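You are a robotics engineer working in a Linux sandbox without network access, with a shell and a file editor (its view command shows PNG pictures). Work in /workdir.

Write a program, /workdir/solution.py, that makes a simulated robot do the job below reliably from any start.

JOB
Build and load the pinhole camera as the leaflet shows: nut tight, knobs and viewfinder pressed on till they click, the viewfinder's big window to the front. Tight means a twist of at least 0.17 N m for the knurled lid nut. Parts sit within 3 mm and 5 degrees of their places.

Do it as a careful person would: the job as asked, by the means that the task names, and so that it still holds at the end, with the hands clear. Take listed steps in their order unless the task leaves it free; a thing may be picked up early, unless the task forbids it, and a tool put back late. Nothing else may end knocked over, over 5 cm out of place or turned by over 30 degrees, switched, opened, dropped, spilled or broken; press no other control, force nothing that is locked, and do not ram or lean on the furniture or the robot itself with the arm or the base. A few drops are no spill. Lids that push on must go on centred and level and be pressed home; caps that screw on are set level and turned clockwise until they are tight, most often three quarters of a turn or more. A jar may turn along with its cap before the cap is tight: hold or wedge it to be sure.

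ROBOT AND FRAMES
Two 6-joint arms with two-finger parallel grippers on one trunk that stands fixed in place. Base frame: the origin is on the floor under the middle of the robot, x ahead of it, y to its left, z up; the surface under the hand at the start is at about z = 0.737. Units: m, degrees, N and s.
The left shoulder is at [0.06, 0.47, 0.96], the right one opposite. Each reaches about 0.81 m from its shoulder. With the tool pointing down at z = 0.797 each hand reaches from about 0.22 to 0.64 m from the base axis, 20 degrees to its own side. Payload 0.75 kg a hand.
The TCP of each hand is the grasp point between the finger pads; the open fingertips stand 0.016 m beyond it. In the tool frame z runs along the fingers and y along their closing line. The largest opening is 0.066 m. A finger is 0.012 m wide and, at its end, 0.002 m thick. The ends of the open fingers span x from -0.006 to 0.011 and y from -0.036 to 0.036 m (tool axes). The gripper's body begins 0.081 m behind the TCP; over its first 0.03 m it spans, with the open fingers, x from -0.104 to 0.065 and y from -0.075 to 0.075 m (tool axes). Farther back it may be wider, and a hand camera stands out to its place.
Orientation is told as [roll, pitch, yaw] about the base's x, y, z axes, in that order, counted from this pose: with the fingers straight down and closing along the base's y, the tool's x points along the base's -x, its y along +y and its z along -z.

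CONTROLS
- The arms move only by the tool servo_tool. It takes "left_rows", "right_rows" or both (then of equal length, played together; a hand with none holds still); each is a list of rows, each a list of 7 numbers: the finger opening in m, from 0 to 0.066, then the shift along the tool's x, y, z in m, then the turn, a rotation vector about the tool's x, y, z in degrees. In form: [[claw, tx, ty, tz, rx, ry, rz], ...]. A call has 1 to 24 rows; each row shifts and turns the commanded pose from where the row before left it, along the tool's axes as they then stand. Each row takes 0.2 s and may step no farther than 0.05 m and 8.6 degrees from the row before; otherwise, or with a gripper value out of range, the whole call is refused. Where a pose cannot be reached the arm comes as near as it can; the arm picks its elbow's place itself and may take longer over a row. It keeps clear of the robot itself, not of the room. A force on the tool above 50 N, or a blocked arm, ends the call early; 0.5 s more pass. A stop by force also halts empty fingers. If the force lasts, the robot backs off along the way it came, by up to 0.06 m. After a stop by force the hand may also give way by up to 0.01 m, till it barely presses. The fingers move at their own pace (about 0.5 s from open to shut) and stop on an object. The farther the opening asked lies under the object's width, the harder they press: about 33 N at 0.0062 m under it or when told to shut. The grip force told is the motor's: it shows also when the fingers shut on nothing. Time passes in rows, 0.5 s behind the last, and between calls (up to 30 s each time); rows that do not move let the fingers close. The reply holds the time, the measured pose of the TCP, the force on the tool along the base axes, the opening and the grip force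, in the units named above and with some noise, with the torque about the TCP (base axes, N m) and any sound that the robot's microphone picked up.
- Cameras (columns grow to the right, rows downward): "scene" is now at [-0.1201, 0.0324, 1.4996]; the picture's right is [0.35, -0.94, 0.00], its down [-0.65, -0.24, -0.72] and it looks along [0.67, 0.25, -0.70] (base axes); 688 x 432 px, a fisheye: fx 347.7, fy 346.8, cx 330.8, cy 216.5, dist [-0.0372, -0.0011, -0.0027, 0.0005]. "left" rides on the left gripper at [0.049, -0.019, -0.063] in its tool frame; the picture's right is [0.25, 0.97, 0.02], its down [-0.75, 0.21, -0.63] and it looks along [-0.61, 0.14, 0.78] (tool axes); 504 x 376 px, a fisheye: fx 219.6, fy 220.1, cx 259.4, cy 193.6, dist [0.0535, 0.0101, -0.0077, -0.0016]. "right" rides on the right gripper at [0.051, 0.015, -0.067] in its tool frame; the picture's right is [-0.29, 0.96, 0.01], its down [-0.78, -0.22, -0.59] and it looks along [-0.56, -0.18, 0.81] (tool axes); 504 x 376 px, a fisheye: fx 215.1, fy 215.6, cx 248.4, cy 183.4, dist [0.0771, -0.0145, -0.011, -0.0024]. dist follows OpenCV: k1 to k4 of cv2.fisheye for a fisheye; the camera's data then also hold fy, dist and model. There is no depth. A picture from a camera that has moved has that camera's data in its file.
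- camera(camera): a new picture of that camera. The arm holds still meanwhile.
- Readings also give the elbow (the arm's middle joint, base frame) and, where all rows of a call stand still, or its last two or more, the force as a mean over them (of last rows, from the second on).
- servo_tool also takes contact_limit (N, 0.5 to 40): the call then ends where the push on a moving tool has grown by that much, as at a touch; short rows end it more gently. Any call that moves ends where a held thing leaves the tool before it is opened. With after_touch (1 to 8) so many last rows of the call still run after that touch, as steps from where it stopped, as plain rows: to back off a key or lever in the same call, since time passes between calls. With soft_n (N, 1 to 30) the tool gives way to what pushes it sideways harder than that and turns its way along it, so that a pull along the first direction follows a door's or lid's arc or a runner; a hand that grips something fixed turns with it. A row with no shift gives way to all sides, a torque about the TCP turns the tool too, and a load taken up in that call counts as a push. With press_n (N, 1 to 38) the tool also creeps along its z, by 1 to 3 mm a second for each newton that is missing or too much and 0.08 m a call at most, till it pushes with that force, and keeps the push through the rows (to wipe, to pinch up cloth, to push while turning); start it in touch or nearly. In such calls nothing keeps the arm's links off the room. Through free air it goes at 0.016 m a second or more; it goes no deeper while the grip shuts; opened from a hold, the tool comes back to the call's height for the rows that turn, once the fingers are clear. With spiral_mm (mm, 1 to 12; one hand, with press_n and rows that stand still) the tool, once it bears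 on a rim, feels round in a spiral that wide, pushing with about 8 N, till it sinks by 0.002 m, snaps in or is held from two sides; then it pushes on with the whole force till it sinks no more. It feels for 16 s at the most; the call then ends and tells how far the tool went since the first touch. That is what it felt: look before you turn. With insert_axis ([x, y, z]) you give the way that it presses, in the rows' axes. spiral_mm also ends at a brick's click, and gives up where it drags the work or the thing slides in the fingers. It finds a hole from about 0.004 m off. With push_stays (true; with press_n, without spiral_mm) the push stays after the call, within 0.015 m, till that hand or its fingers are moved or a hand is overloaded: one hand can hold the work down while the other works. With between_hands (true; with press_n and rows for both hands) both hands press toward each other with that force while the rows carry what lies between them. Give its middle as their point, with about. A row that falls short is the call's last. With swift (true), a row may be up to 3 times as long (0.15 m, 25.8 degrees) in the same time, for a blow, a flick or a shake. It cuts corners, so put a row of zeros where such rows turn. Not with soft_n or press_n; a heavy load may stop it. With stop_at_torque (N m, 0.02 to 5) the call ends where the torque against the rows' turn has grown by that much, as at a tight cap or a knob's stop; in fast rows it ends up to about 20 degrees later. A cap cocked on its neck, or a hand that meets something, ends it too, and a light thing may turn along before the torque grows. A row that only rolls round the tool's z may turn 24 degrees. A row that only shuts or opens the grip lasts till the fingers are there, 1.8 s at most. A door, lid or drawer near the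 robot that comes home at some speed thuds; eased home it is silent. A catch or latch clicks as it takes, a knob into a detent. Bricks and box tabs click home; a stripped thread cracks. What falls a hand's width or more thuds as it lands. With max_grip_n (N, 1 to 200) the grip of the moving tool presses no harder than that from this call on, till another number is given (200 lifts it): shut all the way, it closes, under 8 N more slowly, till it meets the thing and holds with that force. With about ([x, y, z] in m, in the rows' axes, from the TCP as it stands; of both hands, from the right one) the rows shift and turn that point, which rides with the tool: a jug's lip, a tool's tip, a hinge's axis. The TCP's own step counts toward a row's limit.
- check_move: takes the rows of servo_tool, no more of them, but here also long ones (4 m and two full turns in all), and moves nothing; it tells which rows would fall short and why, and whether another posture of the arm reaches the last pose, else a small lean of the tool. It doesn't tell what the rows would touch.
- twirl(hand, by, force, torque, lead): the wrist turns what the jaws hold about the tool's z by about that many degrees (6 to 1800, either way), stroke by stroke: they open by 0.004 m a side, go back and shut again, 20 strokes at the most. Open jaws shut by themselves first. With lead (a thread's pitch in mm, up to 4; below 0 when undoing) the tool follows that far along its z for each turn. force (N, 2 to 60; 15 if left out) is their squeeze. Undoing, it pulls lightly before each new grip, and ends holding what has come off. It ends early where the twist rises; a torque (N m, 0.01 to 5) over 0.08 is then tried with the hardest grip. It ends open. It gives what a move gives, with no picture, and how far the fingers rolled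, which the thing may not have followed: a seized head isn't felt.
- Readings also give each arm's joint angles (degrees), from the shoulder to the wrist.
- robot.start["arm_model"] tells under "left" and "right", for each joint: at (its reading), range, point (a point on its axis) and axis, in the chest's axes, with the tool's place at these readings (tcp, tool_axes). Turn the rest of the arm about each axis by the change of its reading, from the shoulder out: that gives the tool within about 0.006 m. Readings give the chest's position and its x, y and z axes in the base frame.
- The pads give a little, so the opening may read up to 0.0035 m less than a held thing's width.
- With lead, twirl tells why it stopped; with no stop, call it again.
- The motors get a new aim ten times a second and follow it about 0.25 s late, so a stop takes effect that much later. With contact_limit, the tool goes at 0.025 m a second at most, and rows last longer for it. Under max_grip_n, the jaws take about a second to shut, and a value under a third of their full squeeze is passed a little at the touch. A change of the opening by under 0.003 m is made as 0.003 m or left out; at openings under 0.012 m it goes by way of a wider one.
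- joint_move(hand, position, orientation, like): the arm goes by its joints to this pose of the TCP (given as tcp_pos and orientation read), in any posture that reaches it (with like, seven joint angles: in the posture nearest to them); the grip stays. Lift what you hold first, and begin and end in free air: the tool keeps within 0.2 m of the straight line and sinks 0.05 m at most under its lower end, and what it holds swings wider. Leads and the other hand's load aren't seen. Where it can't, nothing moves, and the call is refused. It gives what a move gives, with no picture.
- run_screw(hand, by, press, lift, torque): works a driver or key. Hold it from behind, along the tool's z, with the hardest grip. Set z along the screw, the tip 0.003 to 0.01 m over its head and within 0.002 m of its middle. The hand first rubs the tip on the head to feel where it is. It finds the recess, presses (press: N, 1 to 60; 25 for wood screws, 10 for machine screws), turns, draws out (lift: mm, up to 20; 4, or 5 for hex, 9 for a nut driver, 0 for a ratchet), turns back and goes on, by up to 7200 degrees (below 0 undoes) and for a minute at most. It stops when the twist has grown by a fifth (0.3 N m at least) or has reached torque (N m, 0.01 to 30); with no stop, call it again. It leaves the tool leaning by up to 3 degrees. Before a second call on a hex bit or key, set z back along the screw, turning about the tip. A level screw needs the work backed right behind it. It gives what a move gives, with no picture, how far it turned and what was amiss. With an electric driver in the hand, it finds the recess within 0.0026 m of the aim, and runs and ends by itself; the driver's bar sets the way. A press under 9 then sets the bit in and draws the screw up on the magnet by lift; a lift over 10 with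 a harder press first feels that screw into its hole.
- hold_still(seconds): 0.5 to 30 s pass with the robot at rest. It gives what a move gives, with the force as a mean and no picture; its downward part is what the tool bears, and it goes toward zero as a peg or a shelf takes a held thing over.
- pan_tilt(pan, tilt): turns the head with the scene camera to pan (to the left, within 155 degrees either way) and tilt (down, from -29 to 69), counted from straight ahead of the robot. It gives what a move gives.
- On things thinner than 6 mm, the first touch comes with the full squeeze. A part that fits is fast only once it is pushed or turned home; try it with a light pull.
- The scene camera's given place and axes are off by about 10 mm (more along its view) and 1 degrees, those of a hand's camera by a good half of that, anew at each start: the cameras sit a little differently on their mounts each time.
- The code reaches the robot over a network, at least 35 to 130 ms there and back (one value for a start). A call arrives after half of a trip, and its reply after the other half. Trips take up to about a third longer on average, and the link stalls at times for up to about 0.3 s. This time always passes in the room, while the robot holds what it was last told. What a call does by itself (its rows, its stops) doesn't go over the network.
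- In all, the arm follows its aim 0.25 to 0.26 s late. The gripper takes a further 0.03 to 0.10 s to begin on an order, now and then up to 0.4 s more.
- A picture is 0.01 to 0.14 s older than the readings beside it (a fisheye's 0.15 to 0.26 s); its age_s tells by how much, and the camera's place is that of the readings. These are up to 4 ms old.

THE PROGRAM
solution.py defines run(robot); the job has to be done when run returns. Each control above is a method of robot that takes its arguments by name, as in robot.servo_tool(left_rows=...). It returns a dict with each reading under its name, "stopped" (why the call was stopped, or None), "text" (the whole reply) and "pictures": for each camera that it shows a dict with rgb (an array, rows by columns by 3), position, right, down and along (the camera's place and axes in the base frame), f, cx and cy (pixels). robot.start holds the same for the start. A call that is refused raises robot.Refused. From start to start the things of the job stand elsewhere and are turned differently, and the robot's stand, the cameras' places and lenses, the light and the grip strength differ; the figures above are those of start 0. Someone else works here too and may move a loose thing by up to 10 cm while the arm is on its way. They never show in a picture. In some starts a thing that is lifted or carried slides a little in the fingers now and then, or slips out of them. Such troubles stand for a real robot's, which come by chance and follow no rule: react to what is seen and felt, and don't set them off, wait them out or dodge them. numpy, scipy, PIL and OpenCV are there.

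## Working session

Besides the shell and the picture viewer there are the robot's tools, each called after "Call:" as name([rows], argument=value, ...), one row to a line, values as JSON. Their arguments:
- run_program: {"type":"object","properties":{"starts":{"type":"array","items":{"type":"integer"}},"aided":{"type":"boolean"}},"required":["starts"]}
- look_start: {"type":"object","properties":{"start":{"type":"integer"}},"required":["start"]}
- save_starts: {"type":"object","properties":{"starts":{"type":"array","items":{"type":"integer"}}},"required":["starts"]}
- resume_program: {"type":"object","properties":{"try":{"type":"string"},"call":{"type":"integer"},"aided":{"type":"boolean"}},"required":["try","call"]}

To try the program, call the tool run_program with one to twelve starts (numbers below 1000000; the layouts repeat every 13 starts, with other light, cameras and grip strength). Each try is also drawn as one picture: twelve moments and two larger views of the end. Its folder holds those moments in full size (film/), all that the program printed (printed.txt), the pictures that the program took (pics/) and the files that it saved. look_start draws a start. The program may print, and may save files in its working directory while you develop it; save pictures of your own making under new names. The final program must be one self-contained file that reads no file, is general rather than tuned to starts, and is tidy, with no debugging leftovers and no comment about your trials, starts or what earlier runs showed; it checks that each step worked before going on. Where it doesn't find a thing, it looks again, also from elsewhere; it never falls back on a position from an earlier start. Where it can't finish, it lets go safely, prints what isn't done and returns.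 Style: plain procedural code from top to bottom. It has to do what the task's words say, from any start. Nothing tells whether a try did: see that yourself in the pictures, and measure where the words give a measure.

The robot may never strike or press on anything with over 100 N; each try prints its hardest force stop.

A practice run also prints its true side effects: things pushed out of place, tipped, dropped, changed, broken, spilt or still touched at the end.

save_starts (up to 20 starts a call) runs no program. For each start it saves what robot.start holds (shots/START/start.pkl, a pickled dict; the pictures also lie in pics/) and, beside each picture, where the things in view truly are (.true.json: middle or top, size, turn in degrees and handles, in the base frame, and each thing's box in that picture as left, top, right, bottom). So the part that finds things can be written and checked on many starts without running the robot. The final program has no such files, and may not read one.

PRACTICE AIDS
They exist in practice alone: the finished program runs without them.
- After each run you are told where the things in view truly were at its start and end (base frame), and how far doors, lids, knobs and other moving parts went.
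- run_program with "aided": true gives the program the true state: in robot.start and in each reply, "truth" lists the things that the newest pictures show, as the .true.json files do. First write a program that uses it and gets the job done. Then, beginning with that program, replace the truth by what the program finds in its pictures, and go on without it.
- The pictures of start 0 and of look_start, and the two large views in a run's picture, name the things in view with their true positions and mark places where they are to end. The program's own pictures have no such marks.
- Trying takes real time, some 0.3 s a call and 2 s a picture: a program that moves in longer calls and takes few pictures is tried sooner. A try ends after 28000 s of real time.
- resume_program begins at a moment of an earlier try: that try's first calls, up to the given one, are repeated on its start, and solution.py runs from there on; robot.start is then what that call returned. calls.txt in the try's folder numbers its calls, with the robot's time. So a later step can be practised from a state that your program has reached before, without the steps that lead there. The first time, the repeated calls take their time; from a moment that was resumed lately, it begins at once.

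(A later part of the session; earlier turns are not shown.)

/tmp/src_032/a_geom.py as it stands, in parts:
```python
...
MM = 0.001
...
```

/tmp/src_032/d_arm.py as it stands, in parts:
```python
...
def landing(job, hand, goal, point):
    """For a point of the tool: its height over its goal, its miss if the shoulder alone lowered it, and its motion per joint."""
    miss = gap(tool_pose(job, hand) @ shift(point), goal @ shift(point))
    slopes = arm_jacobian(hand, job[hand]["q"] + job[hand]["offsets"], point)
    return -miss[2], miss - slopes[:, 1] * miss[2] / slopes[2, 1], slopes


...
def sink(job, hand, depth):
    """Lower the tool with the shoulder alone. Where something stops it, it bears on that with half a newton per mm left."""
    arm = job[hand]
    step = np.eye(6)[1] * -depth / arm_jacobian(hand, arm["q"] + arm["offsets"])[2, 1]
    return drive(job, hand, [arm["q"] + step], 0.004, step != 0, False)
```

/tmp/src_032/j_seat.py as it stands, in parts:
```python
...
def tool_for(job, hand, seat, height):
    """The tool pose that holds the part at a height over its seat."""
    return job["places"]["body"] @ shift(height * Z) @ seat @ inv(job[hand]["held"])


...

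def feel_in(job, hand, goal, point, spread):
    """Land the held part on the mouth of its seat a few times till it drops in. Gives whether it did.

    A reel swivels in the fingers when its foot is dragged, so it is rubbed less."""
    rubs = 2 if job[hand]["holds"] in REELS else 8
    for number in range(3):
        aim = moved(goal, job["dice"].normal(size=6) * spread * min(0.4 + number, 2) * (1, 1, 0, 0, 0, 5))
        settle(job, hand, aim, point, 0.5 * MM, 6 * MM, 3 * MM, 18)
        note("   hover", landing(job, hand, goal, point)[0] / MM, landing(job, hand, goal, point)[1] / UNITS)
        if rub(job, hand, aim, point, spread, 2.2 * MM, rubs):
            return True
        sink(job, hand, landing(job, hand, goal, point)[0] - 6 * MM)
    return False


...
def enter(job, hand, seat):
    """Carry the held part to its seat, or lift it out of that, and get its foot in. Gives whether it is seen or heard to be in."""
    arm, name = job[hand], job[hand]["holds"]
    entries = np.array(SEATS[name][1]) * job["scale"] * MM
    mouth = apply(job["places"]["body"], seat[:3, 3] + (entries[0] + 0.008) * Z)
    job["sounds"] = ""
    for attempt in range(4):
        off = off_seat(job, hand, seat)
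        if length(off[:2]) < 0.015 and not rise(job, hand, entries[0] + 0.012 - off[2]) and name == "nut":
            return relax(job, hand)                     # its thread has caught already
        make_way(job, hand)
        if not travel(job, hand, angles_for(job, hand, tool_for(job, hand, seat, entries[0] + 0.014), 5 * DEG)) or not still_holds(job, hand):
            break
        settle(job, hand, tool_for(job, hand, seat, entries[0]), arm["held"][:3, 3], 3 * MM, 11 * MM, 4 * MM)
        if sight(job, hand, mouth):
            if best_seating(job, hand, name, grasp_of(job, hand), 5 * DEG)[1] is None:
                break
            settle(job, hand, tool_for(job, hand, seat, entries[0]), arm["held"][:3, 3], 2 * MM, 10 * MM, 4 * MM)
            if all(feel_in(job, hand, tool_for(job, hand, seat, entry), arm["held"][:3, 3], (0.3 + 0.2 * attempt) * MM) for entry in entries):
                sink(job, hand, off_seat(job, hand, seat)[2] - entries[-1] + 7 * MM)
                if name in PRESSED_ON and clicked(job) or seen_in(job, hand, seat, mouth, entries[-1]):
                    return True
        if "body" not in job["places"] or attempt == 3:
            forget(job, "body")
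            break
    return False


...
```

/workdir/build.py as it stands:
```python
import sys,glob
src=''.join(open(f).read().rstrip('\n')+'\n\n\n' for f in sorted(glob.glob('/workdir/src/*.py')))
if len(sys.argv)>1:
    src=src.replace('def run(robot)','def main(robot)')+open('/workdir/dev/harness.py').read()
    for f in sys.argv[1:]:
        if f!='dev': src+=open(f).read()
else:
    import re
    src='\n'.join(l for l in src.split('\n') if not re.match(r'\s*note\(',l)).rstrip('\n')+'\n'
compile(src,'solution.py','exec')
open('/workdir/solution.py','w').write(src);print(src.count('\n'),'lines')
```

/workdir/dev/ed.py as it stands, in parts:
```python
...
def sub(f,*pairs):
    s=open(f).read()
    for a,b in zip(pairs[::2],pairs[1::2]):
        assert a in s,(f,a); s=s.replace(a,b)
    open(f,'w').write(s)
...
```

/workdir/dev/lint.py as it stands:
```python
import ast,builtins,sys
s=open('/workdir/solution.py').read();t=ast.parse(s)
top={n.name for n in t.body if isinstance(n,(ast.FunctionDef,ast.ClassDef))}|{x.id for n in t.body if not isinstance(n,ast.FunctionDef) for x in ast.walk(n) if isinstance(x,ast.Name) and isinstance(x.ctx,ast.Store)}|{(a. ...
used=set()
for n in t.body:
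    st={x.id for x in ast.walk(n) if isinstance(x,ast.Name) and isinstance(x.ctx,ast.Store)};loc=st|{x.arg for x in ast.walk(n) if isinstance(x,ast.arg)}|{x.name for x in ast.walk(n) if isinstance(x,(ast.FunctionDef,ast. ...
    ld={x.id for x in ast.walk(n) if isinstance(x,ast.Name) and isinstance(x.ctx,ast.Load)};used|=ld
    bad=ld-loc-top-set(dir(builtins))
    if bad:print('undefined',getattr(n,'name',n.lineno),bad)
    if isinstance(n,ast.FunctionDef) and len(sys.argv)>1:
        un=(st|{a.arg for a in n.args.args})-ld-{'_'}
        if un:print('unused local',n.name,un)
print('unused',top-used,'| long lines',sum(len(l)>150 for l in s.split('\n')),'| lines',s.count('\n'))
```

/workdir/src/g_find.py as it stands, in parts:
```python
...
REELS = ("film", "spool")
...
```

```bash
cd /workdir && ./n 032_71 262 283 | cut -c1-160; python3 - <<'E'
exec(open('dev/ed.py').read())
sub('src/j_seat.py',
'''def feel_in(job, hand, goal, point, spread):
    """Land the held part on the mouth of its seat a few times till it drops in. Gives whether it did.
''','''def feel_in(job, hand, goal, height, spread):
    """Land the held part from a height on the mouth of its seat, a few times till it drops in. Gives whether it did.
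''',
'''    rubs = 2 if job[hand]["holds"] in REELS else 8
''','''    point, rubs = job[hand]["held"][:3, 3], 2 if job[hand]["holds"] in REELS else 8
''',
'''0.5 * MM, 6 * MM, 3 * MM, 18)''','''0.5 * MM, height, 0.5 * height, 18)''',
'''        sink(job, hand, landing(job, hand, goal, point)[0] - 6 * MM)
''','''        sink(job, hand, landing(job, hand, goal, point)[0] - height)
''',
'''            if all(feel_in(job, hand, tool_for(job, hand, seat, entry), arm["held"][:3, 3], (0.3 + 0.2 * attempt) * MM) for entry in entries):
''','''            if all(feel_in(job, hand, tool_for(job, hand, seat, entry), height * MM, (0.3 + 0.2 * attempt) * MM)
                   for entry, height in zip(entries, (6, 4.2))):
''')
E
cat src/k_fasten.py src/ii_over.py
```

```text
266 hover 6.89 [0.6 -0.1 0 -0.5 0.2 -0.2]
267 rub 1.65 [-0.8 -0.4 -0.1] -5.52
268 rub 1.61 [-0.1 0 0.4] -5.23
269 rub 1.34 [0.8 -0.8 -0.3] -4.39
270 rub 1.05 [-0.6 -1.3 0] -5.22
271 rub 1.03 [-0.8 -0.5 -1] -5.43
272 rub 1.24 [0.8 -1.4 0.2] -3.52
273 rub 1.22 [-1.9 -0.2 -0.4] -6.56
274 rub 1.05 [0.4 -1.8 -0.9] -3.45
275 rub -2.93 [0 0.8 0.1] -3.17
280 STRAINED left [0.3 -6.5 -2]
280 hover 11.2 [0 -0.2 0 -0.1 -0.2 -0.1]
281 rub 11 [-0.4 -0.1 -0.1] -10.3
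282 rub 11 [0 0 -0.1] -10.1
283 rub 10.3 [4.4 -1.3 1] -8.01
# ---------------------------------------------------------------- the nut and the parts that click on

NUT_TORQUE = 0.2                # N m beyond the wrist's friction, in three readings running: the 0.17 asked for and a margin
NUT_OPENING = 0.034


def reach_to(job, hand, goal, within=1.5 * MM):
    """Move the fingertips straight to a pose at any lean, correcting the miss a few times. Gives whether they got near."""
    glide(job, hand, goal, 0.006)
    for _ in range(8):
        miss = gap(tool_pose(job, hand) @ shift(PAD), goal @ shift(PAD))
        if length(miss[:3]) < within:
            break
        slopes = arm_jacobian(hand, job[hand]["q"] + job[hand]["offsets"], PAD) * np.repeat([1, 0.05], 3)[:, None]
        step = np.linalg.solve(slopes.T @ slopes + np.diag([9e-3, 2e-2, 3e-3, 1e-4, 1e-4, 1e-5]), slopes.T @ (miss * np.repeat([1, 0.05], 3)))
        drive(job, hand, [job[hand]["q"] + step], joints=np.abs(step) * np.linalg.norm(slopes, axis=0) > 0.4 * within)
    note("  reach", miss / UNITS)
    return length(apply(goal, PAD) - apply(tool_pose(job, hand), PAD)) < 2.5 * within


def steadying_plans(job):
    """Ways for one hand to hold the body's nearer end from the side while the other turns the nut, with most room to turn first.

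    Each names the holding hand, its grip, and the other's pose round the nut, both in the body's frame."""
    body, size = job["places"]["body"], job["scale"] * MM
    stud = shift(np.array(SEATS["nut"][0]) * size + 6 * MM * Z)
    on_stud = [stud @ tool_axes(0, 0, spin * DEG) @ shift(-PAD) for spin in range(0, 360, 15)]
    plans = []
    for helper, spin, lean in [(hand, spin, lean) for hand in HANDS for spin in (180, 0) for lean in (65, 58, 72, 50, 44)]:
        end, turner = np.sign(apply(inv(body), SHOULDER[helper])[0]), OTHER[helper]
        grasp = shift(np.array([62 * end, 0, 48]) * size) @ tool_axes(heading(-end * X), lean * DEG, spin * DEG) @ shift(-PAD)
        outside, inside = (angles_for(job, helper, body @ grasp @ shift(-back * Z)) for back in (0.04, 0))
        if outside is None or inside is None:
            continue
        coming, holding = arm_skin(job, helper, outside), arm_skin(job, helper, inside)
        rolls = [(balls_apart(arm_skin(job, turner, q), holding), abs(q[5]), pose)
                 for pose in on_stud for q in [angles_for(job, turner, body @ pose)] if q is not None]
        if rolls and min(room_clearance(job, holding), clearance(job, holding, ("body",)), room_clearance(job, coming), clearance(job, coming)) > 4 * MM:
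            _, _, pose = max(rolls, key=lambda option: min(option[0], 0.03) - 0.005 * option[1])
            plans.append({"helper": helper, "grasp": grasp, "on_stud": pose, "free": sum(room > 0.012 for room, _, _ in rolls)})
    plans.sort(key=lambda plan: -min(plan["free"], 20))
    return [plan for plan in plans if plan["free"] >= 0.6 * plans[0]["free"]]


def steady_body(job, hand, grasp):
    """Take hold of the body's end. Gives whether the hand has it."""
    if not travel(job, hand, angles_for(job, hand, job["places"]["body"] @ grasp @ shift(-0.04 * Z))):
        return False
    update_place(job, [snap(job, hand)], "body")
    reach_to(job, hand, job["places"]["body"] @ grasp @ shift(-0.022 * Z))
    reach_to(job, hand, job["places"]["body"] @ grasp, 2.5 * MM)
    set_claw(job, hand, 0)
    pause(job, hand, 2)
    note("  steady", hand, lean_of(grasp) / DEG, job[hand]["width"] / MM)
    return abs(job[hand]["width"] - 55 * MM * job["scale"]) < 4 * MM


def leave_body(job, hand):
    if job[hand]["claw"] == 0:
        set_claw(job, hand, OPEN)
        glide(job, hand, tool_pose(job, hand) @ shift(-0.045 * Z), 0.006)


def twist(job, hand):
    """The torque with which the wrist turns the tool clockwise: the lesser of its reading and of what the joint's lag tells."""
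    arm = job[hand]
    by_lag = SIDE[hand] * (arm["aim_q"] - arm["lead"] - arm["q"])[5] * STIFFNESS[5]
    return float(min(-tool_pose(job, hand)[:3, 2] @ job["reading"][hand + "_ft_torque"], by_lag))


def roll(job, hand, angle):
    """Turn the tool clockwise about the middle of its pads, with the wrist alone."""
    arm = job[hand]
    q, step = arm["aim_q"] + arm["offsets"], np.eye(6)[5] * SIDE[hand] * angle
    drift = apply(arm_pose(hand, q), PAD) - apply(arm_pose(hand, q + step), PAD)
    step[3:5] = np.linalg.lstsq(arm_jacobian(hand, q + step, PAD)[:2, 3:5], drift[:2], rcond=0.1)[0]
    return send(job, hand, [arm["aim_q"] + step] * 2)


def free_roll(job, hand, way):
    """How far the tool can be rolled one way before it meets its limit or the other arm."""
    least = min(10 * MM, arms_apart(job, hand, job[hand]["q"]) - 2 * MM)
    for angle in np.arange(10, 350, 10) * DEG:
        turned = job[hand]["q"] + np.eye(6)[5] * SIDE[hand] * way * angle
        if turned[5] * SIDE[hand] * way > HIGHEST[5] or arms_apart(job, hand, turned) < least:
            break
    return angle - 10 * DEG


def has_nut(job, hand):
    return abs(job[hand]["width"] - 20.5 * MM * job["scale"]) < 2.8 * MM


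def grip_nut(job, hand, level):
    """Roll the open hand back and take a new grip on the nut, with the fingertips at a height. Gives whether it has it."""
    roll(job, hand, -free_roll(job, hand, -1))
    pause(job, hand, 2)
    update_place(job, [snap(job, hand)], "body", 2)
    stud = apply(job["places"]["body"], np.array(SEATS["nut"][0]) * job["scale"] * MM)
    goal = shift(*stud[:2], level) @ tool_axes(heading(-tool_pose(job, hand)[:, 0]), 0, 0) @ shift(-PAD)
    settle(job, hand, goal, PAD, 0.9 * MM, 0, 1.2 * MM, 14)
    height, miss, _ = landing(job, hand, goal, PAD)
    note("  nut grip", height / MM, miss[:2] / MM)
    if abs(height) < 2.2 * MM and length(miss[:2]) < 2.5 * MM:
        relax(job, hand)
        set_claw(job, hand, 0)
        pause(job, hand, 2)
    return has_nut(job, hand)


def turn_nut(job, hand, idle):
    """Turn the held nut clockwise till the twist rises or the wrist is at its end. Gives the angle, and the lasting twist."""
    room, turned, twists = free_roll(job, hand, 1), 0.0, [0.0] * 4
    while turned < room and has_nut(job, hand) and min(twists[-3:]) < 1.3 * NUT_TORQUE and min(twists[-5:]) < NUT_TORQUE:
        step = (1 if twists[-1] > 1.3 * NUT_TORQUE else 3 if twists[-1] > 0.5 * NUT_TORQUE or len(twists) < 6 else 9) * DEG
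        if not roll(job, hand, min(step, room - turned + DEG)):
            break
        turned += step
        twists.append(twist(job, hand) - idle)
    note("  stroke", idle, turned / DEG, np.round(twists[-7:], 2) * 100, max(twists), job[hand]["width"] / MM)
    return turned, float(ndimage.minimum_filter(twists, 3, mode="constant").max())


def screw_down(job, hand):
    """From around the nut, screw it down stroke by stroke till two grips running find it tight. Gives whether they did."""
    rub_free = 4.8 * MM
    sink(job, hand, 12 * MM)
    level = apply(tool_pose(job, hand), PAD)[2] + rub_free
    note("  lid felt", apply(inv(job["places"]["body"]) @ tool_pose(job, hand), PAD)[2] / MM - (TOP + LID) * job["scale"])
    sink(job, hand, -rub_free)
    roll(job, hand, -min(40 * DEG, free_roll(job, hand, -1)))
    idle = float(np.clip(np.mean([twist(job, hand) * roll(job, hand, 3 * DEG) for _ in range(10)][2:]), 0, 0.1))
    found_tight = 0
    for _ in range(14):
        if grip_nut(job, hand, level):
            turned, lasting = turn_nut(job, hand, idle)
            found_tight = found_tight * (turned < 45 * DEG) + (lasting > NUT_TORQUE)
        relax(job, hand)
        lost = job[hand]["width"] < 0.012
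        set_claw(job, hand, NUT_OPENING)
        if lost or found_tight == 2:
            break
    return found_tight == 2


def tighten_nut(job, attempt):
    """Hold the body with one hand and screw the nut down with the other, each attempt in another way. Gives whether it is tight."""
    plans = steadying_plans(job)
    if not plans:
        forget(job, "body")
        return False
    plan = plans[attempt % len(plans)]
    hand = OTHER[plan["helper"]]
    make_way(job, hand)
    views = look_round(job, hand, angles_for(job, hand, shift(0.03 * Z) @ job["places"]["body"] @ plan["on_stud"]))
    if not views or not update_place(job, views, "body"):
        forget(job, "body")
        return False
    tight = False
    if steady_body(job, plan["helper"], plan["grasp"]) and update_place(job, [snap(job, hand)], "body"):
        set_claw(job, hand, NUT_OPENING)
        tight = come_down(job, hand, job["places"]["body"] @ plan["on_stud"]) and screw_down(job, hand)
        rise(job, hand, 0.03)
        set_claw(job, hand, OPEN)
    leave_body(job, plan["helper"])
    note("TIGHT", tight, rel_truth(job, "nut"))
    return tight


def stir(job, hand, radius):
    """Lead the fingertips twice round a small circle, on whatever they bear on."""
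    arm = job[hand]
    slopes = arm_jacobian(hand, arm["q"] + arm["offsets"], PAD)
    ring = [wrist_step(slopes, np.array([np.cos(a), np.sin(a), -0.5, 0, 0, 0]) * radius) for a in np.linspace(0, 4 * np.pi, 19)]
    send(job, hand, [arm["aim_q"] + step for step in ring + [0, 0]], 0.004)


def poke(job, hand, name, tool):
    """Press on the top of a part that stands in its seat, with shut fingers, till it clicks or as hard as any fit needs.

    A knob that doesn't click may stand on the rim of its reel's socket; rocking it works its foot in."""
    set_claw(job, hand, 0)
    for attempt in range(3):
        touch_top(job, hand, name, tool)
        if attempt and name in KNOBS:
            stir(job, hand, (1.5 + attempt) * MM)
        press(job, hand, 41)
        rise(job, hand, 0.03)
        if clicked(job):
            break
    set_claw(job, hand, OPEN)


def press_on(job, hand, seat):
    """Press a knob or the viewfinder that has entered home, and let it go. Gives whether it clicked.

    It is pressed in the grip only as hard as the pads hold it without sliding."""
    name, tool = job[hand]["holds"], tool_for(job, hand, seat, 3 * MM)
    rub(job, hand, tool, job[hand]["held"][:3, 3], 0.4 * MM, 0, 5)
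    press(job, hand, 27)
    for opening in () if clicked(job) else (release_opening(job[hand]["held_width"]), 0):    # it settles, and is squared again
        set_claw(job, hand, opening)
        relax(job, hand)
    let_go(job, hand)
    if not clicked(job) and stays_over_body(job, hand) and name not in job["places"]:
        poke(job, hand, name, tool)
        if not clicked(job):
            job["places"][name] = job["places"]["body"] @ shift(2.5 * MM * Z) @ seat
    return clicked(job)
# ---------------------------------------------------------------- passing a part from hand to hand, to turn it over

def top_grasps(job, hand, name):
    """The grasps from about straight above with which a hand can seat a part, the most upright ones only."""
    for lean in (0, 7.5 * DEG, 15 * DEG):
        takes = [take for take in all_grasps(job, name) if abs(lean_of(take["pose"]) - lean) < 0.1 * DEG]
        takes = [take for take in takes if fits_round(job, hand, name, take) and seating_cost(job, hand, name, take) < np.inf]
        if takes:
            break
    return takes


def plan_meeting(job, hand, name, grasp, takes):
    """With which of some grasps the other hand can best take over a part so held: cost, the part's pose, that grasp."""
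    taker = OTHER[hand]
    giver = carried(grasp["pose"], hand_skin(job, hand, grasp["width"] + 2 * MM))
    takes = [(min(0.012, balls_apart(giver, carried(take["pose"], hand_skin(job, taker, take["width"] + 2 * MM)))), take) for take in takes]
    takes = [(room, take) for room, take in takes if room > 2.5 * MM]
    best = (np.inf, None, None)
    for x, height, side, lean, spin in MEETINGS if takes else ():
        tool = shift(x, 0, job["table"] + height) @ tool_axes(SIDE[taker] * side * DEG, lean * DEG, spin * DEG)
        own = posture_cost(job, taker, tool, 0) + posture_cost(job, taker, tool @ shift(-0.05 * Z), 0)
        for room, take in takes if own < best[0] else ():
            pose = tool @ inv(take["pose"])
            cost = own + 2 * posture_cost(job, hand, pose @ grasp["pose"], 0) + 100 * (0.012 - room)
            if cost < best[0] and hand_room(job, hand, pose @ grasp["pose"], OPEN, name) > 0.02:
                best = (cost, pose, take)
    return best


def hand_over(job, hand):
    """Pass the held part to the other hand, in a grip that suits its seat. Gives whether that hand has it.

    A shutter whose boss now shows at another place than was thought stays in its hand, to be passed anew; that counts as well."""
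    arm, taker, name = job[hand], OTHER[hand], job[hand]["holds"]
    _, pose, take = plan_meeting(job, hand, name, grasp_of(job, hand), top_grasps(job, taker, name))
    if pose is None or not make_way(job, hand) or not travel(job, hand, angles_for(job, hand, pose @ inv(arm["held"]))):
        return False
    relax(job, hand)
    facing = angles_for(job, taker, tool_pose(job, hand) @ arm["held"] @ take["pose"] @ shift(-0.04 * Z), 5 * DEG)
    views = look_round(job, taker, facing, (250, 165, 80), 4) if name == "shutter" else look_round(job, taker, facing)
    pose = tool_pose(job, hand) @ arm["held"]
    found = views and refit(job, views, name, pose, freedom(pose, (4, 4, 4), (2, 2, 2), job["shapes"][name]["middle"]), 0.7, 20)
    note("  meeting", found and found["share"], found and gap(pose, found["pose"]) / UNITS, arm["q"] / DEG, job[taker]["q"] / DEG)
    if not found or found["share"] < SEEN or not still_holds(job, hand):
        return False
    if name == "shutter":
        ways = ways_round(job, name, found["pose"])
        evidence = [sum(facing_evidence(job, view, name, way) for view in views) for way in ways] + np.array([0.2, 0, 0, 0.1])
        note("  way round in hand", evidence)
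        if evidence.argmax():
            arm["held"] = inv(tool_pose(job, hand)) @ ways[evidence.argmax()]
            return True
    goal = found["pose"] @ take["pose"] @ shift(-MM * Z)
    set_claw(job, taker, take["width"] + 0.022)
    taken = reach_to(job, taker, goal @ shift(-0.018 * Z)) and reach_to(job, taker, goal) and close_on(job, taker, name, take, found["pose"])
    job[taker]["taken_from"] = arm["taken_from"]
    leaving = hand if taken else taker
    job[leaving]["holds"] = None
    set_claw(job, leaving, OPEN)
    glide(job, leaving, tool_pose(job, leaving) @ shift(-0.05 * Z), 0.008)
    return taken


MEETINGS = [(x, height, side, lean, spin) for x in (0.36, 0.44) for height in (0.2, 0.27) for side in (60, 90, 120)
            for lean in (30, 50, 70, 90) for spin in range(0, 360, 45)]
```

```bash
cd /workdir && python3 build.py dev && python3 dev/lint.py | tail
```

```text
2790 lines
unused {'run', 'true_pose'} | long lines 8 | lines 2790
```

Call:
run_program(starts=[59,54,71,85,83,81,87,86], aided=true)

```text
start 59: the program ran to its end; ended at 1979 s after 993 calls; force stops 0; side effects: none; picture: runs/033_start59/film.png
truly, at the start (base frame, m): pinhole camera body middle [0.572, 0.004, 0.791], turned -166.0 degrees; film roll middle [0.487, -0.278, 0.775], turned 73.0 degrees; empty spool middle [0.665, 0.129, 0.775], turned -80.0 degrees; frame mask middle [0.546, 0.324, 0.781], turned 91.0 degrees; pinhole plate middle [0.497, 0.323, 0.781], turned -89.0 degrees; shutter slide middle [0.449, 0.322, 0.783], turned -89.0 degrees; camera lid middle [0.384, -0.082, 0.75], turned -163.0 degrees; knurled lid nut middle [0.56, -0.111, 0.749], turned -178.0 degrees; winding knob middle [0.55, -0.193, 0.762], turned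 73.0 degrees; winding knob middle [0.561, -0.239, 0.762], turned 167.0 degrees; viewfinder middle [0.483, 0.234, 0.754], turned 164.0 degrees; slide holder middle [0.499, 0.323, 0.751], turned -89.0 degrees; knob holder middle [0.556, -0.216, 0.752], turned -76.0 degrees
truly, at the end (base frame, m): pinhole camera body middle [0.323, 0.001, 0.791], turned -77.0 degrees; shutter slide middle [0.293, -0.006, 0.8], turned -77.0 degrees; camera lid middle [0.328, 0.002, 0.827], turned -77.0 degrees; knurled lid nut middle [0.325, 0.001, 0.834], turned -178.0 degrees; winding knob middle [0.348, -0.055, 0.828], turned -16.0 degrees; winding knob middle [0.321, 0.061, 0.828], turned -60.0 degrees; viewfinder middle [0.321, 0.032, 0.839], turned -78.0 degrees
The camera is built and loaded.

start 54: the program ran to its end; ended at 2233 s after 1107 calls; force stops 0; side effects: none; picture: runs/033_start54/film.png
truly, at the start (base frame, m): pinhole camera body middle [0.434, -0.195, 0.797], turned -56.0 degrees; film roll middle [0.557, 0.422, 0.782], turned -116.0 degrees; empty spool middle [0.488, 0.138, 0.782], turned 10.0 degrees; frame mask middle [0.472, 0.257, 0.787], turned 89.0 degrees; pinhole plate middle [0.424, 0.257, 0.787], turned -91.0 degrees; shutter slide middle [0.376, 0.258, 0.789], turned -91.0 degrees; camera lid middle [0.661, -0.184, 0.756], turned -74.0 degrees; winding knob middle [0.399, -0.04, 0.764], turned 165.0 degrees; winding knob middle [0.563, -0.215, 0.768], turned -94.0 degrees; viewfinder middle [0.554, 0.18, 0.76], turned 40.0 degrees; knob holder middle [0.557, -0.192, 0.758], turned -75.0 degrees; slide holder middle [0.426, 0.257, 0.757], turned -91.0 degrees
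truly, at the end (base frame, m): pinhole camera body middle [0.33, 0.004, 0.797], turned -72.0 degrees; shutter slide middle [0.301, -0.006, 0.806], turned -72.0 degrees; camera lid middle [0.334, 0.005, 0.833], turned -72.0 degrees; knurled lid nut middle [0.332, 0.005, 0.84], turned -75.0 degrees; winding knob middle [0.321, 0.064, 0.834], turned -56.0 degrees; winding knob middle [0.358, -0.049, 0.834], turned -72.0 degrees; viewfinder middle [0.324, 0.035, 0.845], turned -72.0 degrees
The camera is built and loaded.

start 71: the program ran to its end; ended at 2132 s after 1057 calls; force stops 0; side effects: none; picture: runs/033_start71/film.png
truly, at the start (base frame, m): pinhole camera body middle [0.499, 0.166, 0.788], turned 109.0 degrees; film roll middle [0.732, 0.355, 0.773], turned -72.0 degrees; empty spool middle [0.722, -0.263, 0.773], turned -102.0 degrees; frame mask middle [0.5, 0.384, 0.778], turned 120.0 degrees; pinhole plate middle [0.461, 0.361, 0.778], turned -60.0 degrees; shutter slide middle [0.417, 0.336, 0.78], turned -60.0 degrees; camera lid middle [0.632, 0.118, 0.748], turned 114.0 degrees; knurled lid nut middle [0.463, -0.053, 0.747], turned 46.0 degrees; winding knob middle [0.538, -0.191, 0.759], turned 62.0 degrees; winding knob middle [0.561, -0.232, 0.759], turned 1.0 degrees; viewfinder middle [0.624, 0.285, 0.752], turned 36.0 degrees; slide holder middle [0.46, 0.361, 0.749], turned -60.0 degrees; knob holder middle [0.549, -0.212, 0.75], turned -61.0 degrees
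truly, at the end (base frame, m): pinhole camera body middle [0.322, 0.005, 0.788], turned -78.0 degrees; shutter slide middle [0.292, -0.001, 0.797], turned -78.0 degrees; camera lid middle [0.325, 0.006, 0.823], turned -78.0 degrees; knurled lid nut middle [0.323, 0.005, 0.831], turned -82.0 degrees; winding knob middle [0.319, 0.065, 0.825], turned -4.0 degrees; winding knob middle [0.344, -0.05, 0.825], turned 34.0 degrees; viewfinder middle [0.319, 0.036, 0.836], turned -77.0 degrees; slide holder middle [0.458, 0.361, 0.749], turned -60.0 degrees
The camera is built and loaded.

start 85: the program ran to its end; ended at 1981 s after 983 calls; force stops 0; side effects: none; picture: runs/033_start85/film.png
truly, at the start (base frame, m): pinhole camera body middle [0.572, 0.004, 0.791], turned -166.0 degrees; film roll middle [0.487, -0.278, 0.775], turned 73.0 degrees; empty spool middle [0.665, 0.129, 0.775], turned -80.0 degrees; frame mask middle [0.546, 0.324, 0.781], turned 91.0 degrees; pinhole plate middle [0.497, 0.323, 0.781], turned -89.0 degrees; shutter slide middle [0.449, 0.322, 0.783], turned -89.0 degrees; camera lid middle [0.384, -0.082, 0.75], turned -163.0 degrees; knurled lid nut middle [0.56, -0.111, 0.749], turned -178.0 degrees; winding knob middle [0.55, -0.193, 0.762], turned 73.0 degrees; winding knob middle [0.561, -0.239, 0.762], turned 167.0 degrees; viewfinder middle [0.483, 0.234, 0.754], turned 164.0 degrees; slide holder middle [0.499, 0.323, 0.751], turned -89.0 degrees
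truly, at the end (base frame, m): pinhole camera body middle [0.316, 0.0, 0.791], turned -77.0 degrees; shutter slide middle [0.285, -0.007, 0.8], turned -77.0 degrees; camera lid middle [0.319, 0.001, 0.827], turned -77.0 degrees; knurled lid nut middle [0.317, 0.0, 0.834], turned -158.0 degrees; winding knob middle [0.339, -0.056, 0.828], turned 102.0 degrees; winding knob middle [0.312, 0.06, 0.828], turned -58.0 degrees; viewfinder middle [0.313, 0.031, 0.839], turned -77.0 degrees
The camera is built and loaded.

start 83: the program ran to its end; ended at 1938 s after 968 calls; force stops 0; side effects: none; picture: runs/033_start83/film.png
truly, at the start (base frame, m): pinhole camera body middle [0.56, 0.027, 0.785], turned -1.0 degrees; film roll middle [0.657, 0.125, 0.771], turned 71.0 degrees; empty spool middle [0.416, 0.112, 0.771], turned -15.0 degrees; frame mask middle [0.572, 0.314, 0.776], turned -120.0 degrees; pinhole plate middle [0.536, 0.335, 0.776], turned -120.0 degrees; shutter slide middle [0.5, 0.356, 0.778], turned 60.0 degrees; camera lid middle [0.6, -0.241, 0.748], turned -105.0 degrees; knurled lid nut middle [0.548, -0.058, 0.747], turned 126.0 degrees; winding knob middle [0.468, -0.189, 0.758], turned 21.0 degrees; winding knob middle [0.485, -0.228, 0.758], turned -78.0 degrees; viewfinder middle [0.542, 0.122, 0.751], turned 15.0 degrees; knob holder middle [0.476, -0.209, 0.75], turned -67.0 degrees; slide holder middle [0.535, 0.336, 0.749], turned -120.0 degrees
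truly, at the end (base frame, m): pinhole camera body middle [0.317, 0.0, 0.785], turned -80.0 degrees; shutter slide middle [0.29, -0.005, 0.793], turned -80.0 degrees; camera lid middle [0.321, 0.0, 0.817], turned -80.0 degrees; knurled lid nut middle [0.319, 0.0, 0.824], turned -179.0 degrees; winding knob middle [0.317, 0.054, 0.818], turned -23.0 degrees; winding knob middle [0.336, -0.052, 0.818], turned -58.0 degrees; viewfinder middle [0.316, 0.028, 0.828], turned -80.0 degrees
The camera is built and loaded.

start 81: the program ran to its end; ended at 2110 s after 1060 calls; force stops 0; side effects: none; picture: runs/033_start81/film.png
truly, at the start (base frame, m): pinhole camera body middle [0.583, 0.104, 0.795], turned 177.0 degrees; film roll middle [0.395, -0.006, 0.78], turned 176.0 degrees; empty spool middle [0.568, -0.056, 0.78], turned 156.0 degrees; frame mask middle [0.445, 0.289, 0.785], turned 93.0 degrees; pinhole plate middle [0.4, 0.286, 0.785], turned -87.0 degrees; shutter slide middle [0.354, 0.283, 0.787], turned -87.0 degrees; camera lid middle [0.381, -0.195, 0.756], turned -69.0 degrees; knurled lid nut middle [0.544, -0.017, 0.755], turned 89.0 degrees; winding knob middle [0.548, -0.222, 0.763], turned -127.0 degrees; winding knob middle [0.642, -0.202, 0.767], turned 179.0 degrees; viewfinder middle [0.523, 0.192, 0.76], turned -165.0 degrees; slide holder middle [0.401, 0.286, 0.757], turned -87.0 degrees
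truly, at the end (base frame, m): pinhole camera body middle [0.32, 0.008, 0.795], turned -76.0 degrees; shutter slide middle [0.292, 0.0, 0.804], turned -76.0 degrees; camera lid middle [0.324, 0.008, 0.829], turned -76.0 degrees; knurled lid nut middle [0.322, 0.008, 0.836], turned -166.0 degrees; winding knob middle [0.316, 0.065, 0.83], turned 97.0 degrees; winding knob middle [0.344, -0.045, 0.83], turned -146.0 degrees; viewfinder middle [0.317, 0.037, 0.84], turned -77.0 degrees; slide holder middle [0.401, 0.286, 0.757], turned -87.0 degrees
The camera is built and loaded.

start 87: the program ran to its end; ended at 2044 s after 1004 calls; force stops 0; side effects: none; picture: runs/033_start87/film.png
truly, at the start (base frame, m): pinhole camera body middle [0.577, 0.067, 0.792], turned -20.0 degrees; film roll middle [0.645, 0.188, 0.777], turned -105.0 degrees; empty spool middle [0.568, -0.254, 0.777], turned -175.0 degrees; frame mask middle [0.614, 0.342, 0.782], turned 91.0 degrees; pinhole plate middle [0.572, 0.341, 0.782], turned -89.0 degrees; shutter slide middle [0.526, 0.341, 0.784], turned -89.0 degrees; camera lid middle [0.679, -0.237, 0.754], turned 113.0 degrees; knurled lid nut middle [0.528, -0.158, 0.753], turned -16.0 degrees; winding knob middle [0.448, -0.196, 0.765], turned 169.0 degrees; winding knob middle [0.436, -0.237, 0.765], turned 30.0 degrees; viewfinder middle [0.454, 0.042, 0.758], turned 73.0 degrees; knob holder middle [0.442, -0.217, 0.756], turned -107.0 degrees
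truly, at the end (base frame, m): pinhole camera body middle [0.313, 0.002, 0.792], turned -78.0 degrees; shutter slide middle [0.285, -0.004, 0.8], turned -78.0 degrees; camera lid middle [0.317, 0.003, 0.824], turned -78.0 degrees; knurled lid nut middle [0.315, 0.002, 0.831], turned -35.0 degrees; winding knob middle [0.311, 0.057, 0.825], turned 169.0 degrees; winding knob middle [0.334, -0.049, 0.825], turned 60.0 degrees; viewfinder middle [0.311, 0.031, 0.835], turned -80.0 degrees
The camera is built and loaded.

start 86: the program ran to its end; ended at 2065 s after 1023 calls; force stops 0; side effects: none; picture: runs/033_start86/film.png
truly, at the start (base frame, m): pinhole camera body middle [0.595, 0.101, 0.776], turned -89.0 degrees; film roll middle [0.563, 0.274, 0.762], turned 139.0 degrees; empty spool middle [0.529, 0.353, 0.762], turned -170.0 degrees; frame mask middle [0.474, 0.384, 0.767], turned 82.0 degrees; pinhole plate middle [0.429, 0.39, 0.767], turned -98.0 degrees; shutter slide middle [0.385, 0.396, 0.769], turned -98.0 degrees; camera lid middle [0.556, -0.261, 0.738], turned -21.0 degrees; knurled lid nut middle [0.455, 0.027, 0.737], turned -101.0 degrees; winding knob middle [0.603, -0.116, 0.745], turned -2.0 degrees; winding knob middle [0.401, -0.204, 0.749], turned -11.0 degrees; viewfinder middle [0.657, 0.237, 0.741], turned 150.0 degrees; knob holder middle [0.41, -0.184, 0.74], turned -114.0 degrees; slide holder middle [0.43, 0.39, 0.739], turned -98.0 degrees
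truly, at the end (base frame, m): pinhole camera body middle [0.326, 0.003, 0.776], turned -74.0 degrees; shutter slide middle [0.298, -0.005, 0.785], turned -74.0 degrees; camera lid middle [0.329, 0.003, 0.81], turned -74.0 degrees; knurled lid nut middle [0.327, 0.003, 0.816], turned 19.0 degrees; winding knob middle [0.32, 0.059, 0.811], turned 63.0 degrees; winding knob middle [0.35, -0.049, 0.811], turned 15.0 degrees; viewfinder middle [0.321, 0.031, 0.821], turned -75.0 degrees; slide holder middle [0.428, 0.39, 0.739], turned -98.0 degrees
The camera is built and loaded.
```

```bash
cd /workdir; ./s 033; grep -h -A1 ' drag ' runs/033*/notes.txt | grep -v '^--' | cut -c1-150
```

```text
54: survey@87[WRONG shutter 7 mm 178 deg] move:second@87 move:to@113 fsee MASK@279 fse PLATE@337 fse SHUTTER@419 fse FILM@480 fsee SPOOL@571 f move:lid@571 fse LID@649 f move:nut@649 fse NUT@719 //// TIGHT:T,z0.6 fs meeting:0.859@938 se KNOB@987 fse KNOB@1044 fse FINDER@1106 END@1107 | The camera is built and loaded
59: survey@85[WRONG shutter 11 mm 179 deg] move:lid@85 move:to@105 fse MASK@231 fse PLATE@288 fse SHUTTER@347 fse FILM@429 fse SPOOL@491 fse LID@552 fse NUT@594 ///// TIGHT:T,z0.4 fse KNOB@871 fse KNOB@933 fse FINDER@992 END@993 | The camera is built and loaded
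71: survey@74[   WRONG shutter 8 mm -179 deg ] move:to@74 93LEFT STRAINED:left@94 LOST:body@94 survey@117[   WRONG shutter 8 mm -179 deg ] move:to@117 forget:body@121 survey@140[   WRONG shutter 8 mm -179 deg ] move:to@140 fse MASK@252 fse PLATE@307 fse SHUTTER@365 fse FILM@423 fse SPOOL@493 f move:lid@493 fse LID@579 fse NUT@624 ///// TIGHT:T,z1.28 fse KNOB@921 fse KNOB@1000 fse FINDER@1056 END@1057 | The camera is built and loaded
81: survey@74[WRONG shutter 10 mm -178 deg WRONG finder 5 mm 179 deg] move:film@74 move:to@97 fse MASK@215 fse PLATE@268 fse SHUTTER@325 fsee FILM@434 fse SPOOL@499 fse LID@557 f move:nut@557 fse NUT@623 ///// TIGHT:T,z0.87 fs meeting:0.553@898 se KNOB@948 fse KNOB@1005 fse FINDER@1059 END@1060 | The camera is built and loaded
83: survey@78 move:to@78 fse MASK@193 fse PLATE@252 fse SHUTTER@314 fse FILM@377 fse SPOOL@440 fse LID@495 fse NUT@534 //// TIGHT:T,z0.46 fse KNOB@802 fse KNOB@860 f forget:finder@872 survey@894 f move:finder@898 fse FINDER@966 END@968 | The camera is built and loaded
85: survey@85[WRONG shutter 11 mm -179 deg WRONG finder 6 mm -178 deg] move:lid@85 move:to@106 fse MASK@217 fse PLATE@263 fse SHUTTER@324 fse FILM@404 fse SPOOL@484 fse LID@543 fse NUT@586 ///// TIGHT:T,z0.45 fse KNOB@882 fse KNOB@929 fse FINDER@981 END@983 | The camera is built and loaded
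86: survey@89[WRONG shutter 5 mm 179 deg WRONG finder 1 mm 179 deg] move:to@89 fse MASK@192 fse PLATE@249 fse SHUTTER@308 fse FILM@369 fse SPOOL@440 fse LID@492 fse NUT@546 /////// TIGHT:T,z0.26 fs meeting:0.649@860 se KNOB@904 fse KNOB@955 fse FINDER@1021 END@1023 | The camera is built and loaded
87: survey@76[WRONG shutter 8 mm 179 deg] move:to@76 fse MASK@200 fse PLATE@246 fse SHUTTER@303 fse FILM@364 fse SPOOL@446 f move:lid@446 fse LID@533 fse NUT@579 //// TIGHT:T,z0.43 fse KNOB@856 fsee KNOB@938 fse FINDER@1002 END@1004 | The camera is built and loaded
123   drag [0. 0. 0.] 0.461
126   held body 0.671 566 [ 0.18  0.17 -0.21] [ 0.16 -0.03 -0.03]
119   drag [-32.51 -50.43   0.  ] 0.696
123   held body 0.85 308 [-1.67  0.07  0.7 ] [-0.28 -1.22 -0.62]
89   drag [0. 0. 0.] 0.528
92   held body 0.911 399 [0.03 0.11 0.19] [ 0.12 -0.2  -0.28]
151   drag [0. 0. 0.] 0.468
154   held body 0.889 403 [-0.36  0.22 -0.02] [ 0.02 -0.45 -0.25]
112   drag [-75.31  26.99   0.  ] 0.641
115   held body 0.756 477 [-1.33  0.15  1.34] [-0.18 -1.28 -0.01]
89   drag [-117.67   23.53    0.  ] 0.665
92   held body 0.837 305 [-1.31  0.18  0.63] [ 3.14 -1.5   4.43]
117   drag [-119.86    5.79    0.  ] 0.695
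120   held body 0.671 278 [-1.75  0.18  1.29] [ 0.97 -1.08  1.05]
101   drag [-65.86  45.41   0.  ] 0.649
105   held body 0.84 553 [-0.74  0.11  0.1 ] [-0.65 -1.16 -0.8 ]
88   drag [-63.89  48.15   0.  ] 0.654
91   held body 0.811 292 [-0.28  0.15  0.24] [ 0.83 -0.16  1.2 ]
```

```bash
cd /workdir && cat src/a_geom.py src/c_vision.py; cat dev/lint.py; awk 'length>145 && !/^ *note\(/ {print FILENAME":"FNR": "length}' src/*.py
```

```text
import cv2
import numpy as np
from scipy import ndimage
from scipy.optimize import least_squares, linear_sum_assignment
from scipy.spatial.distance import cdist
from scipy.spatial.transform import Rotation

MM = 0.001
DEG = np.pi / 180
X, Y, Z = np.eye(3)
HANDS = ("left", "right")
OTHER = {"left": "right", "right": "left"}


# ---------------------------------------------------------------- poses (4 x 4 matrices)

def unit(v):
    v = np.asarray(v, float)
    return v / np.maximum(np.linalg.norm(v, axis=-1, keepdims=True), 1e-12)


def length(v):
    return float(np.linalg.norm(v))


def shift(x, y=None, z=None):
    pose = np.eye(4)
    pose[:3, 3] = x if y is None else (x, y, z)
    return pose


def turn(vector):
    pose = np.eye(4)
    pose[:3, :3] = cv2.Rodrigues(np.array(vector, float))[0]
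    return pose


def frame(x_axis, y_axis, z_axis, origin):
    pose = np.eye(4)
    pose[:3] = np.column_stack([x_axis, y_axis, z_axis, origin])
    return pose


def inv(pose):
    back = np.eye(4)
    back[:3, :3] = pose[:3, :3].T
    back[:3, 3] = -pose[:3, :3].T @ pose[:3, 3]
    return back


def apply(pose, points):
    return np.asarray(points) @ pose[:3, :3].T + pose[:3, 3]


def moved(pose, step):
    """The pose shifted by step[:3] and turned about its own origin by step[3:], in outer axes."""
    new = turn(step[3:]) @ pose
    new[:3, 3] = pose[:3, 3] + step[:3]
    return new


def gap(pose, goal):
    """The step that takes pose to goal."""
    spin = Rotation.from_matrix(goal[:3, :3] @ pose[:3, :3].T).as_rotvec()
    return np.concatenate([goal[:3, 3] - pose[:3, 3], spin])


def angle_between(a, b):
    return float(np.arccos(np.clip(unit(a) @ unit(b), -1, 1)))


def heading(v):
    return float(np.arctan2(v[1], v[0]))


def wrap(angle):
    return (angle + np.pi) % (2 * np.pi) - np.pi


# ---------------------------------------------------------------- cameras and ray casting

def project(view, points):
    """Pixels of points in a fisheye view."""
    p = apply(inv(view["pose"]), points)
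    off = np.hypot(p[..., 0], p[..., 1]) + 1e-12
    angle = np.arctan2(off, p[..., 2])
    bent = angle * np.polyval([*view["dist"][::-1], 1], np.minimum(angle, 1.4) ** 2) / off
    return np.stack([view["cx"] + view["f"] * bent * p[..., 0], view["cy"] + view["fy"] * bent * p[..., 1]], -1)


def rays(view, pixels):
    """Directions in which the pixels of a view look."""
    pixels = np.asarray(pixels, float)
    x = (pixels[..., 0] - view["cx"]) / view["f"]
    y = (pixels[..., 1] - view["cy"]) / view["fy"]
    bent = np.hypot(x, y) + 1e-12
    table = np.linspace(0, 1.4, 300)
    angle = np.interp(bent, table * np.polyval([*view["dist"][::-1], 1], table ** 2), table)
    side = np.sin(angle) / bent
    return np.stack([x * side, y * side, np.cos(angle)], -1) @ view["pose"][:3, :3].T


def on_level(view, pixels, height):
    """Where the pixels' rays meet a level plane."""
    eye, way = view["pose"][:3, 3], rays(view, pixels)
    return eye + way * ((height - eye[2]) / np.minimum(way[..., 2:], -1e-3))


def sample(image, pixels):
    pixels = np.asarray(pixels, np.float32)
    flat = pixels.ndim == 2
    values = cv2.remap(image, pixels[None] if flat else pixels, None, cv2.INTER_LINEAR, borderMode=cv2.BORDER_CONSTANT)
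    return values[0] if flat else values


def cast(shape, eye, ways):
    """Distance and paint of the first solid of a shape that each ray meets (inf and -1 for none)."""
    depth = np.full(len(ways), np.inf)
    paint = np.full(len(ways), -1)
    w = np.where(np.abs(ways) < 1e-9, 1e-9, ways).T.copy()
    for axis, low, high, colour in shape["solids"]:
        near, far = -np.inf, np.inf
        for k in range(3) if axis is None else [axis]:
            a, b = (low[k] - eye[k]) / w[k], (high[k] - eye[k]) / w[k]
            near, far = np.maximum(near, np.minimum(a, b)), np.minimum(far, np.maximum(a, b))
        if axis is not None:
            e, k = eye - (low + high) / 2, 3 - axis
            flat = w[0] ** 2 + w[k] ** 2
            middle = -(e[0] * w[0] + e[k] * w[k]) / flat
            square = middle ** 2 - (e[0] ** 2 + e[k] ** 2 - (high[0] - low[0]) ** 2 / 4) / flat
            half = np.where(square > 0, np.sqrt(np.abs(square)), -1.0)
            near, far = np.maximum(near, middle - half), np.minimum(far, middle + half)
        hit = (near < far) & (near > 0) & (near < depth)
        depth[hit], paint[hit] = near[hit], colour
    return depth, paint


def cast_all(view, placed, pixels):
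    """Distance, paint and number of the nearest of several (shape, pose) pairs at each pixel."""
    eye, ways = view["pose"][:3, 3], rays(view, pixels)
    depth = np.full(len(ways), np.inf)
    paint = np.zeros(len(ways), int)
    owner = np.full(len(ways), -1)
    for number, (shape, pose) in enumerate(placed):
        middle = apply(pose, shape["middle"]) - eye
        close = np.flatnonzero(middle @ middle - (ways @ middle) ** 2 < shape["radius"] ** 2)
        if len(close):
            d, p = cast(shape, apply(inv(pose), eye), ways[close] @ pose[:3, :3])
            nearer = d < depth[close]
            depth[close[nearer]], paint[close[nearer]], owner[close[nearer]] = d[nearer], p[nearer], number
    return depth, paint, owner


# ---------------------------------------------------------------- fitting a shape to the edges in a picture

def outline(view, shape, pose, others):
    """The edge points of a shape that should show in a view: points, picture normals, colour steps (zero for any)."""
    eye = apply(inv(pose), view["pose"][:3, 3])
    points, along = [shape["edge_points"]], [shape["edge_ways"]]
    for axis, low, high, _ in shape["solids"]:
        centre, radius = (low[:2] + high[:2]) / 2, (high[0] - low[0]) / 2
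        away = length(eye[:2] - centre)
        heights = np.arange(low[2] + shape["spacing"] / 2, high[2], shape["spacing"])
        if axis == 2 and away > radius and len(heights):
            for sign in (-1, 1):
                a = heading(eye[:2] - centre) + sign * np.arccos(radius / away)
                points.append(np.append(centre + radius * np.array([np.cos(a), np.sin(a)]), 0) + heights[:, None] * Z)
                along.append(np.tile(Z, (len(heights), 1)))
    points, along = np.vstack(points), np.vstack(along)
    pixels = project(view, apply(pose, points))
    normals = unit(project(view, apply(pose, points + 1e-4 * along)) - pixels)[:, ::-1] * (1, -1)
    fingers = ndimage.map_coordinates(view["fingers"], pixels.T[::-1], order=0, cval=np.inf)
    free = (sample(view["free"], pixels) > 0.99) & (fingers > np.linalg.norm(points - eye, axis=1) + 3 * MM)
    points, pixels, normals = points[free], pixels[free], normals[free]
    n = len(points)
    probes = np.vstack([pixels + k * normals for k in (-0.02, 0.02, -1.3, 1.3)])
    depth, paint, _ = (a.reshape(4, n) for a in cast_all(view, [(shape, pose), *others], probes))
    own = np.abs(depth[:2].min(0) - np.linalg.norm(points - eye, axis=1)) < 0.7 * MM
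    step = COLOURS[paint[1]] - COLOURS[paint[0]]
    unknown = np.isin(paint[:2], GLOSSY).any(0) & ((np.linalg.norm(step, axis=1) < 0.62) | (paint[:2] == 0).any(0))
    unknown |= np.isfinite(fingers[free]) | ((paint[:2] == 0).sum(0) == 1) & ~in_work_area(on_level(view, pixels, view["table"]))
    shows = own & (unknown | (np.linalg.norm(step, axis=1) > 0.12)) & (paint[0] == paint[2]) & (paint[1] == paint[3])
    return points[shows], normals[shows], np.where(unknown[:, None], 0, step)[shows]


def edge_peaks(view, pixels, normals, steps, reach):
    """Along each normal, the places (in pixels) and strengths of colour steps like the expected one."""
    offsets = np.arange(-reach - 1.5, reach + 1.75, 0.5)
    path = pixels[:, None] + offsets[:, None] * normals[:, None]
    sideways = (normals[:, ::-1] * (1, -1))[:, None]
    colour = sum(sample(view["image"], path + k * sideways) for k in (-1.2, 0, 1.2)) / 3
    slope = colour[:, 4:] + colour[:, 3:-1] - colour[:, 1:-3] - colour[:, :-4]
    size, whole = np.linalg.norm(steps, axis=1)[:, None], np.linalg.norm(slope, axis=2) + 1e-6
    match = np.where(size > 0, np.einsum("nkc,nc->nk", slope, steps) / np.maximum(size, 1e-6), whole)
    alike = np.clip(match / whole, 0, 1)[:, 1:-1]
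    before, here, after = match[:, :-2], match[:, 1:-1], match[:, 2:]
    peak = (here > before) & (here >= after) & (sample(view["free"], path)[:, 3:-3] > 0.99)
    place = offsets[3:-3] + np.clip(0.25 * (after - before) / np.maximum(2 * here - before - after, 1e-9), -0.25, 0.25)
    strength = np.clip(np.where(size > 0, (here - 0.04) / (0.6 * size + 1e-6), (here - 0.07) / 0.2), 0, 1) * alike ** 2 * peak
    best = np.argsort(-strength, axis=1)[:, :4]
    return np.take_along_axis(place, best, 1), np.take_along_axis(strength, best, 1)


def measure_edges(view, shape, pose, others, reach):
    """For each point of the outline: the edges near it, their strengths, and how it moves with the pose."""
    points, normals, steps = outline(view, shape, pose, others)
    if not len(points):
        return np.zeros((0, 4)), np.zeros((0, 4)), np.zeros((0, 6))
    world = apply(pose, points)
    pixels = project(view, world)
    pull = np.column_stack([np.sum((project(view, world + 1e-5 * e) - pixels) * normals, 1) / 1e-5 for e in (X, Y, Z)])
    return *edge_peaks(view, pixels, normals, steps, reach), np.hstack([pull, np.cross(world - pose[:3, 3], pull)])


def fit_edges(views, shape, pose, freedom, others=(), reaches=(8, 4, 2), centre=None):
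    """Fit a shape's pose to views. The columns of freedom are the steps (one sigma each) it may take from centre.

    Gives the pose, the share of the outline that was found, and the information matrix of the fit."""
    centre = pose if centre is None else centre
    amount = np.linalg.lstsq(freedom, gap(centre, pose), rcond=None)[0]
    found = {"pose": pose, "share": 0.0, "count": 0, "information": np.zeros((6, 6))}
    for reach in reaches:
        place, strength, full = (np.vstack(a) for a in zip(*(measure_edges(v, shape, pose, others, reach) for v in views)))
        if len(place) < 12:
            return {**found, "share": 0.0}
        slopes = full @ freedom
        worth = min(1.0, 150 / len(place)) / EDGE_NOISE ** 2
        change = np.zeros(len(amount))
        for width in reach * np.array([0.8, 0.6, 0.45, 0.35, 0.3, 0.3]):
            miss = place - (slopes @ change)[:, None]
            vote = strength * np.exp(-0.5 * (miss / width) ** 2)
            total = vote.sum(1)
            target = (vote * place).sum(1) / (total + 1e-9)
            weight = total / (total + 0.3) * worth / max(1.0, width) ** 2
            normal_matrix = slopes.T @ (slopes * weight[:, None]) + np.eye(len(amount))
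            change = np.linalg.solve(normal_matrix, slopes.T @ (weight * target) - amount)
        amount = amount + change
        pose = moved(centre, freedom @ amount)
        miss = place - (slopes @ change)[:, None]
        hit = (np.minimum(2.5 * strength, 1) * np.exp(-0.5 * (miss / (0.8 if len(views) == 1 else 1.2)) ** 2)).max(1)
        found = {"pose": pose, "share": float(hit.mean()), "count": len(place), "information": full.T @ (full * weight[:, None])}
    return found
import ast,builtins,sys
s=open('/workdir/solution.py').read();t=ast.parse(s)
top={n.name for n in t.body if isinstance(n,(ast.FunctionDef,ast.ClassDef))}|{x.id for n in t.body if not isinstance(n,ast.FunctionDef) for x in ast.walk(n) if isinstance(x,ast.Name) and isinstance(x.ctx,ast.Store)}|{(a.asname or a.name) for n in t.body if isinstance(n,(ast.Import,ast.ImportFrom)) for a in n.names}
used=set()
for n in t.body:
    st={x.id for x in ast.walk(n) if isinstance(x,ast.Name) and isinstance(x.ctx,ast.Store)};loc=st|{x.arg for x in ast.walk(n) if isinstance(x,ast.arg)}|{x.name for x in ast.walk(n) if isinstance(x,(ast.FunctionDef,ast.ExceptHandler))}
    ld={x.id for x in ast.walk(n) if isinstance(x,ast.Name) and isinstance(x.ctx,ast.Load)};used|=ld
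    bad=ld-loc-top-set(dir(builtins))
    if bad:print('undefined',getattr(n,'name',n.lineno),bad)
    if isinstance(n,ast.FunctionDef) and len(sys.argv)>1:
        un=(st|{a.arg for a in n.args.args})-ld-{'_'}
        if un:print('unused local',n.name,un)
print('unused',top-used,'| long lines',sum(len(l)>150 for l in s.split('\n')),'| lines',s.count('\n'))
src/g_find.py:92: 146
src/g_find.py:204: 146
src/g_find.py:210: 161
src/gg_survey.py:242: 146
src/i_handle.py:313: 147
src/k_fasten.py:38: 153
```

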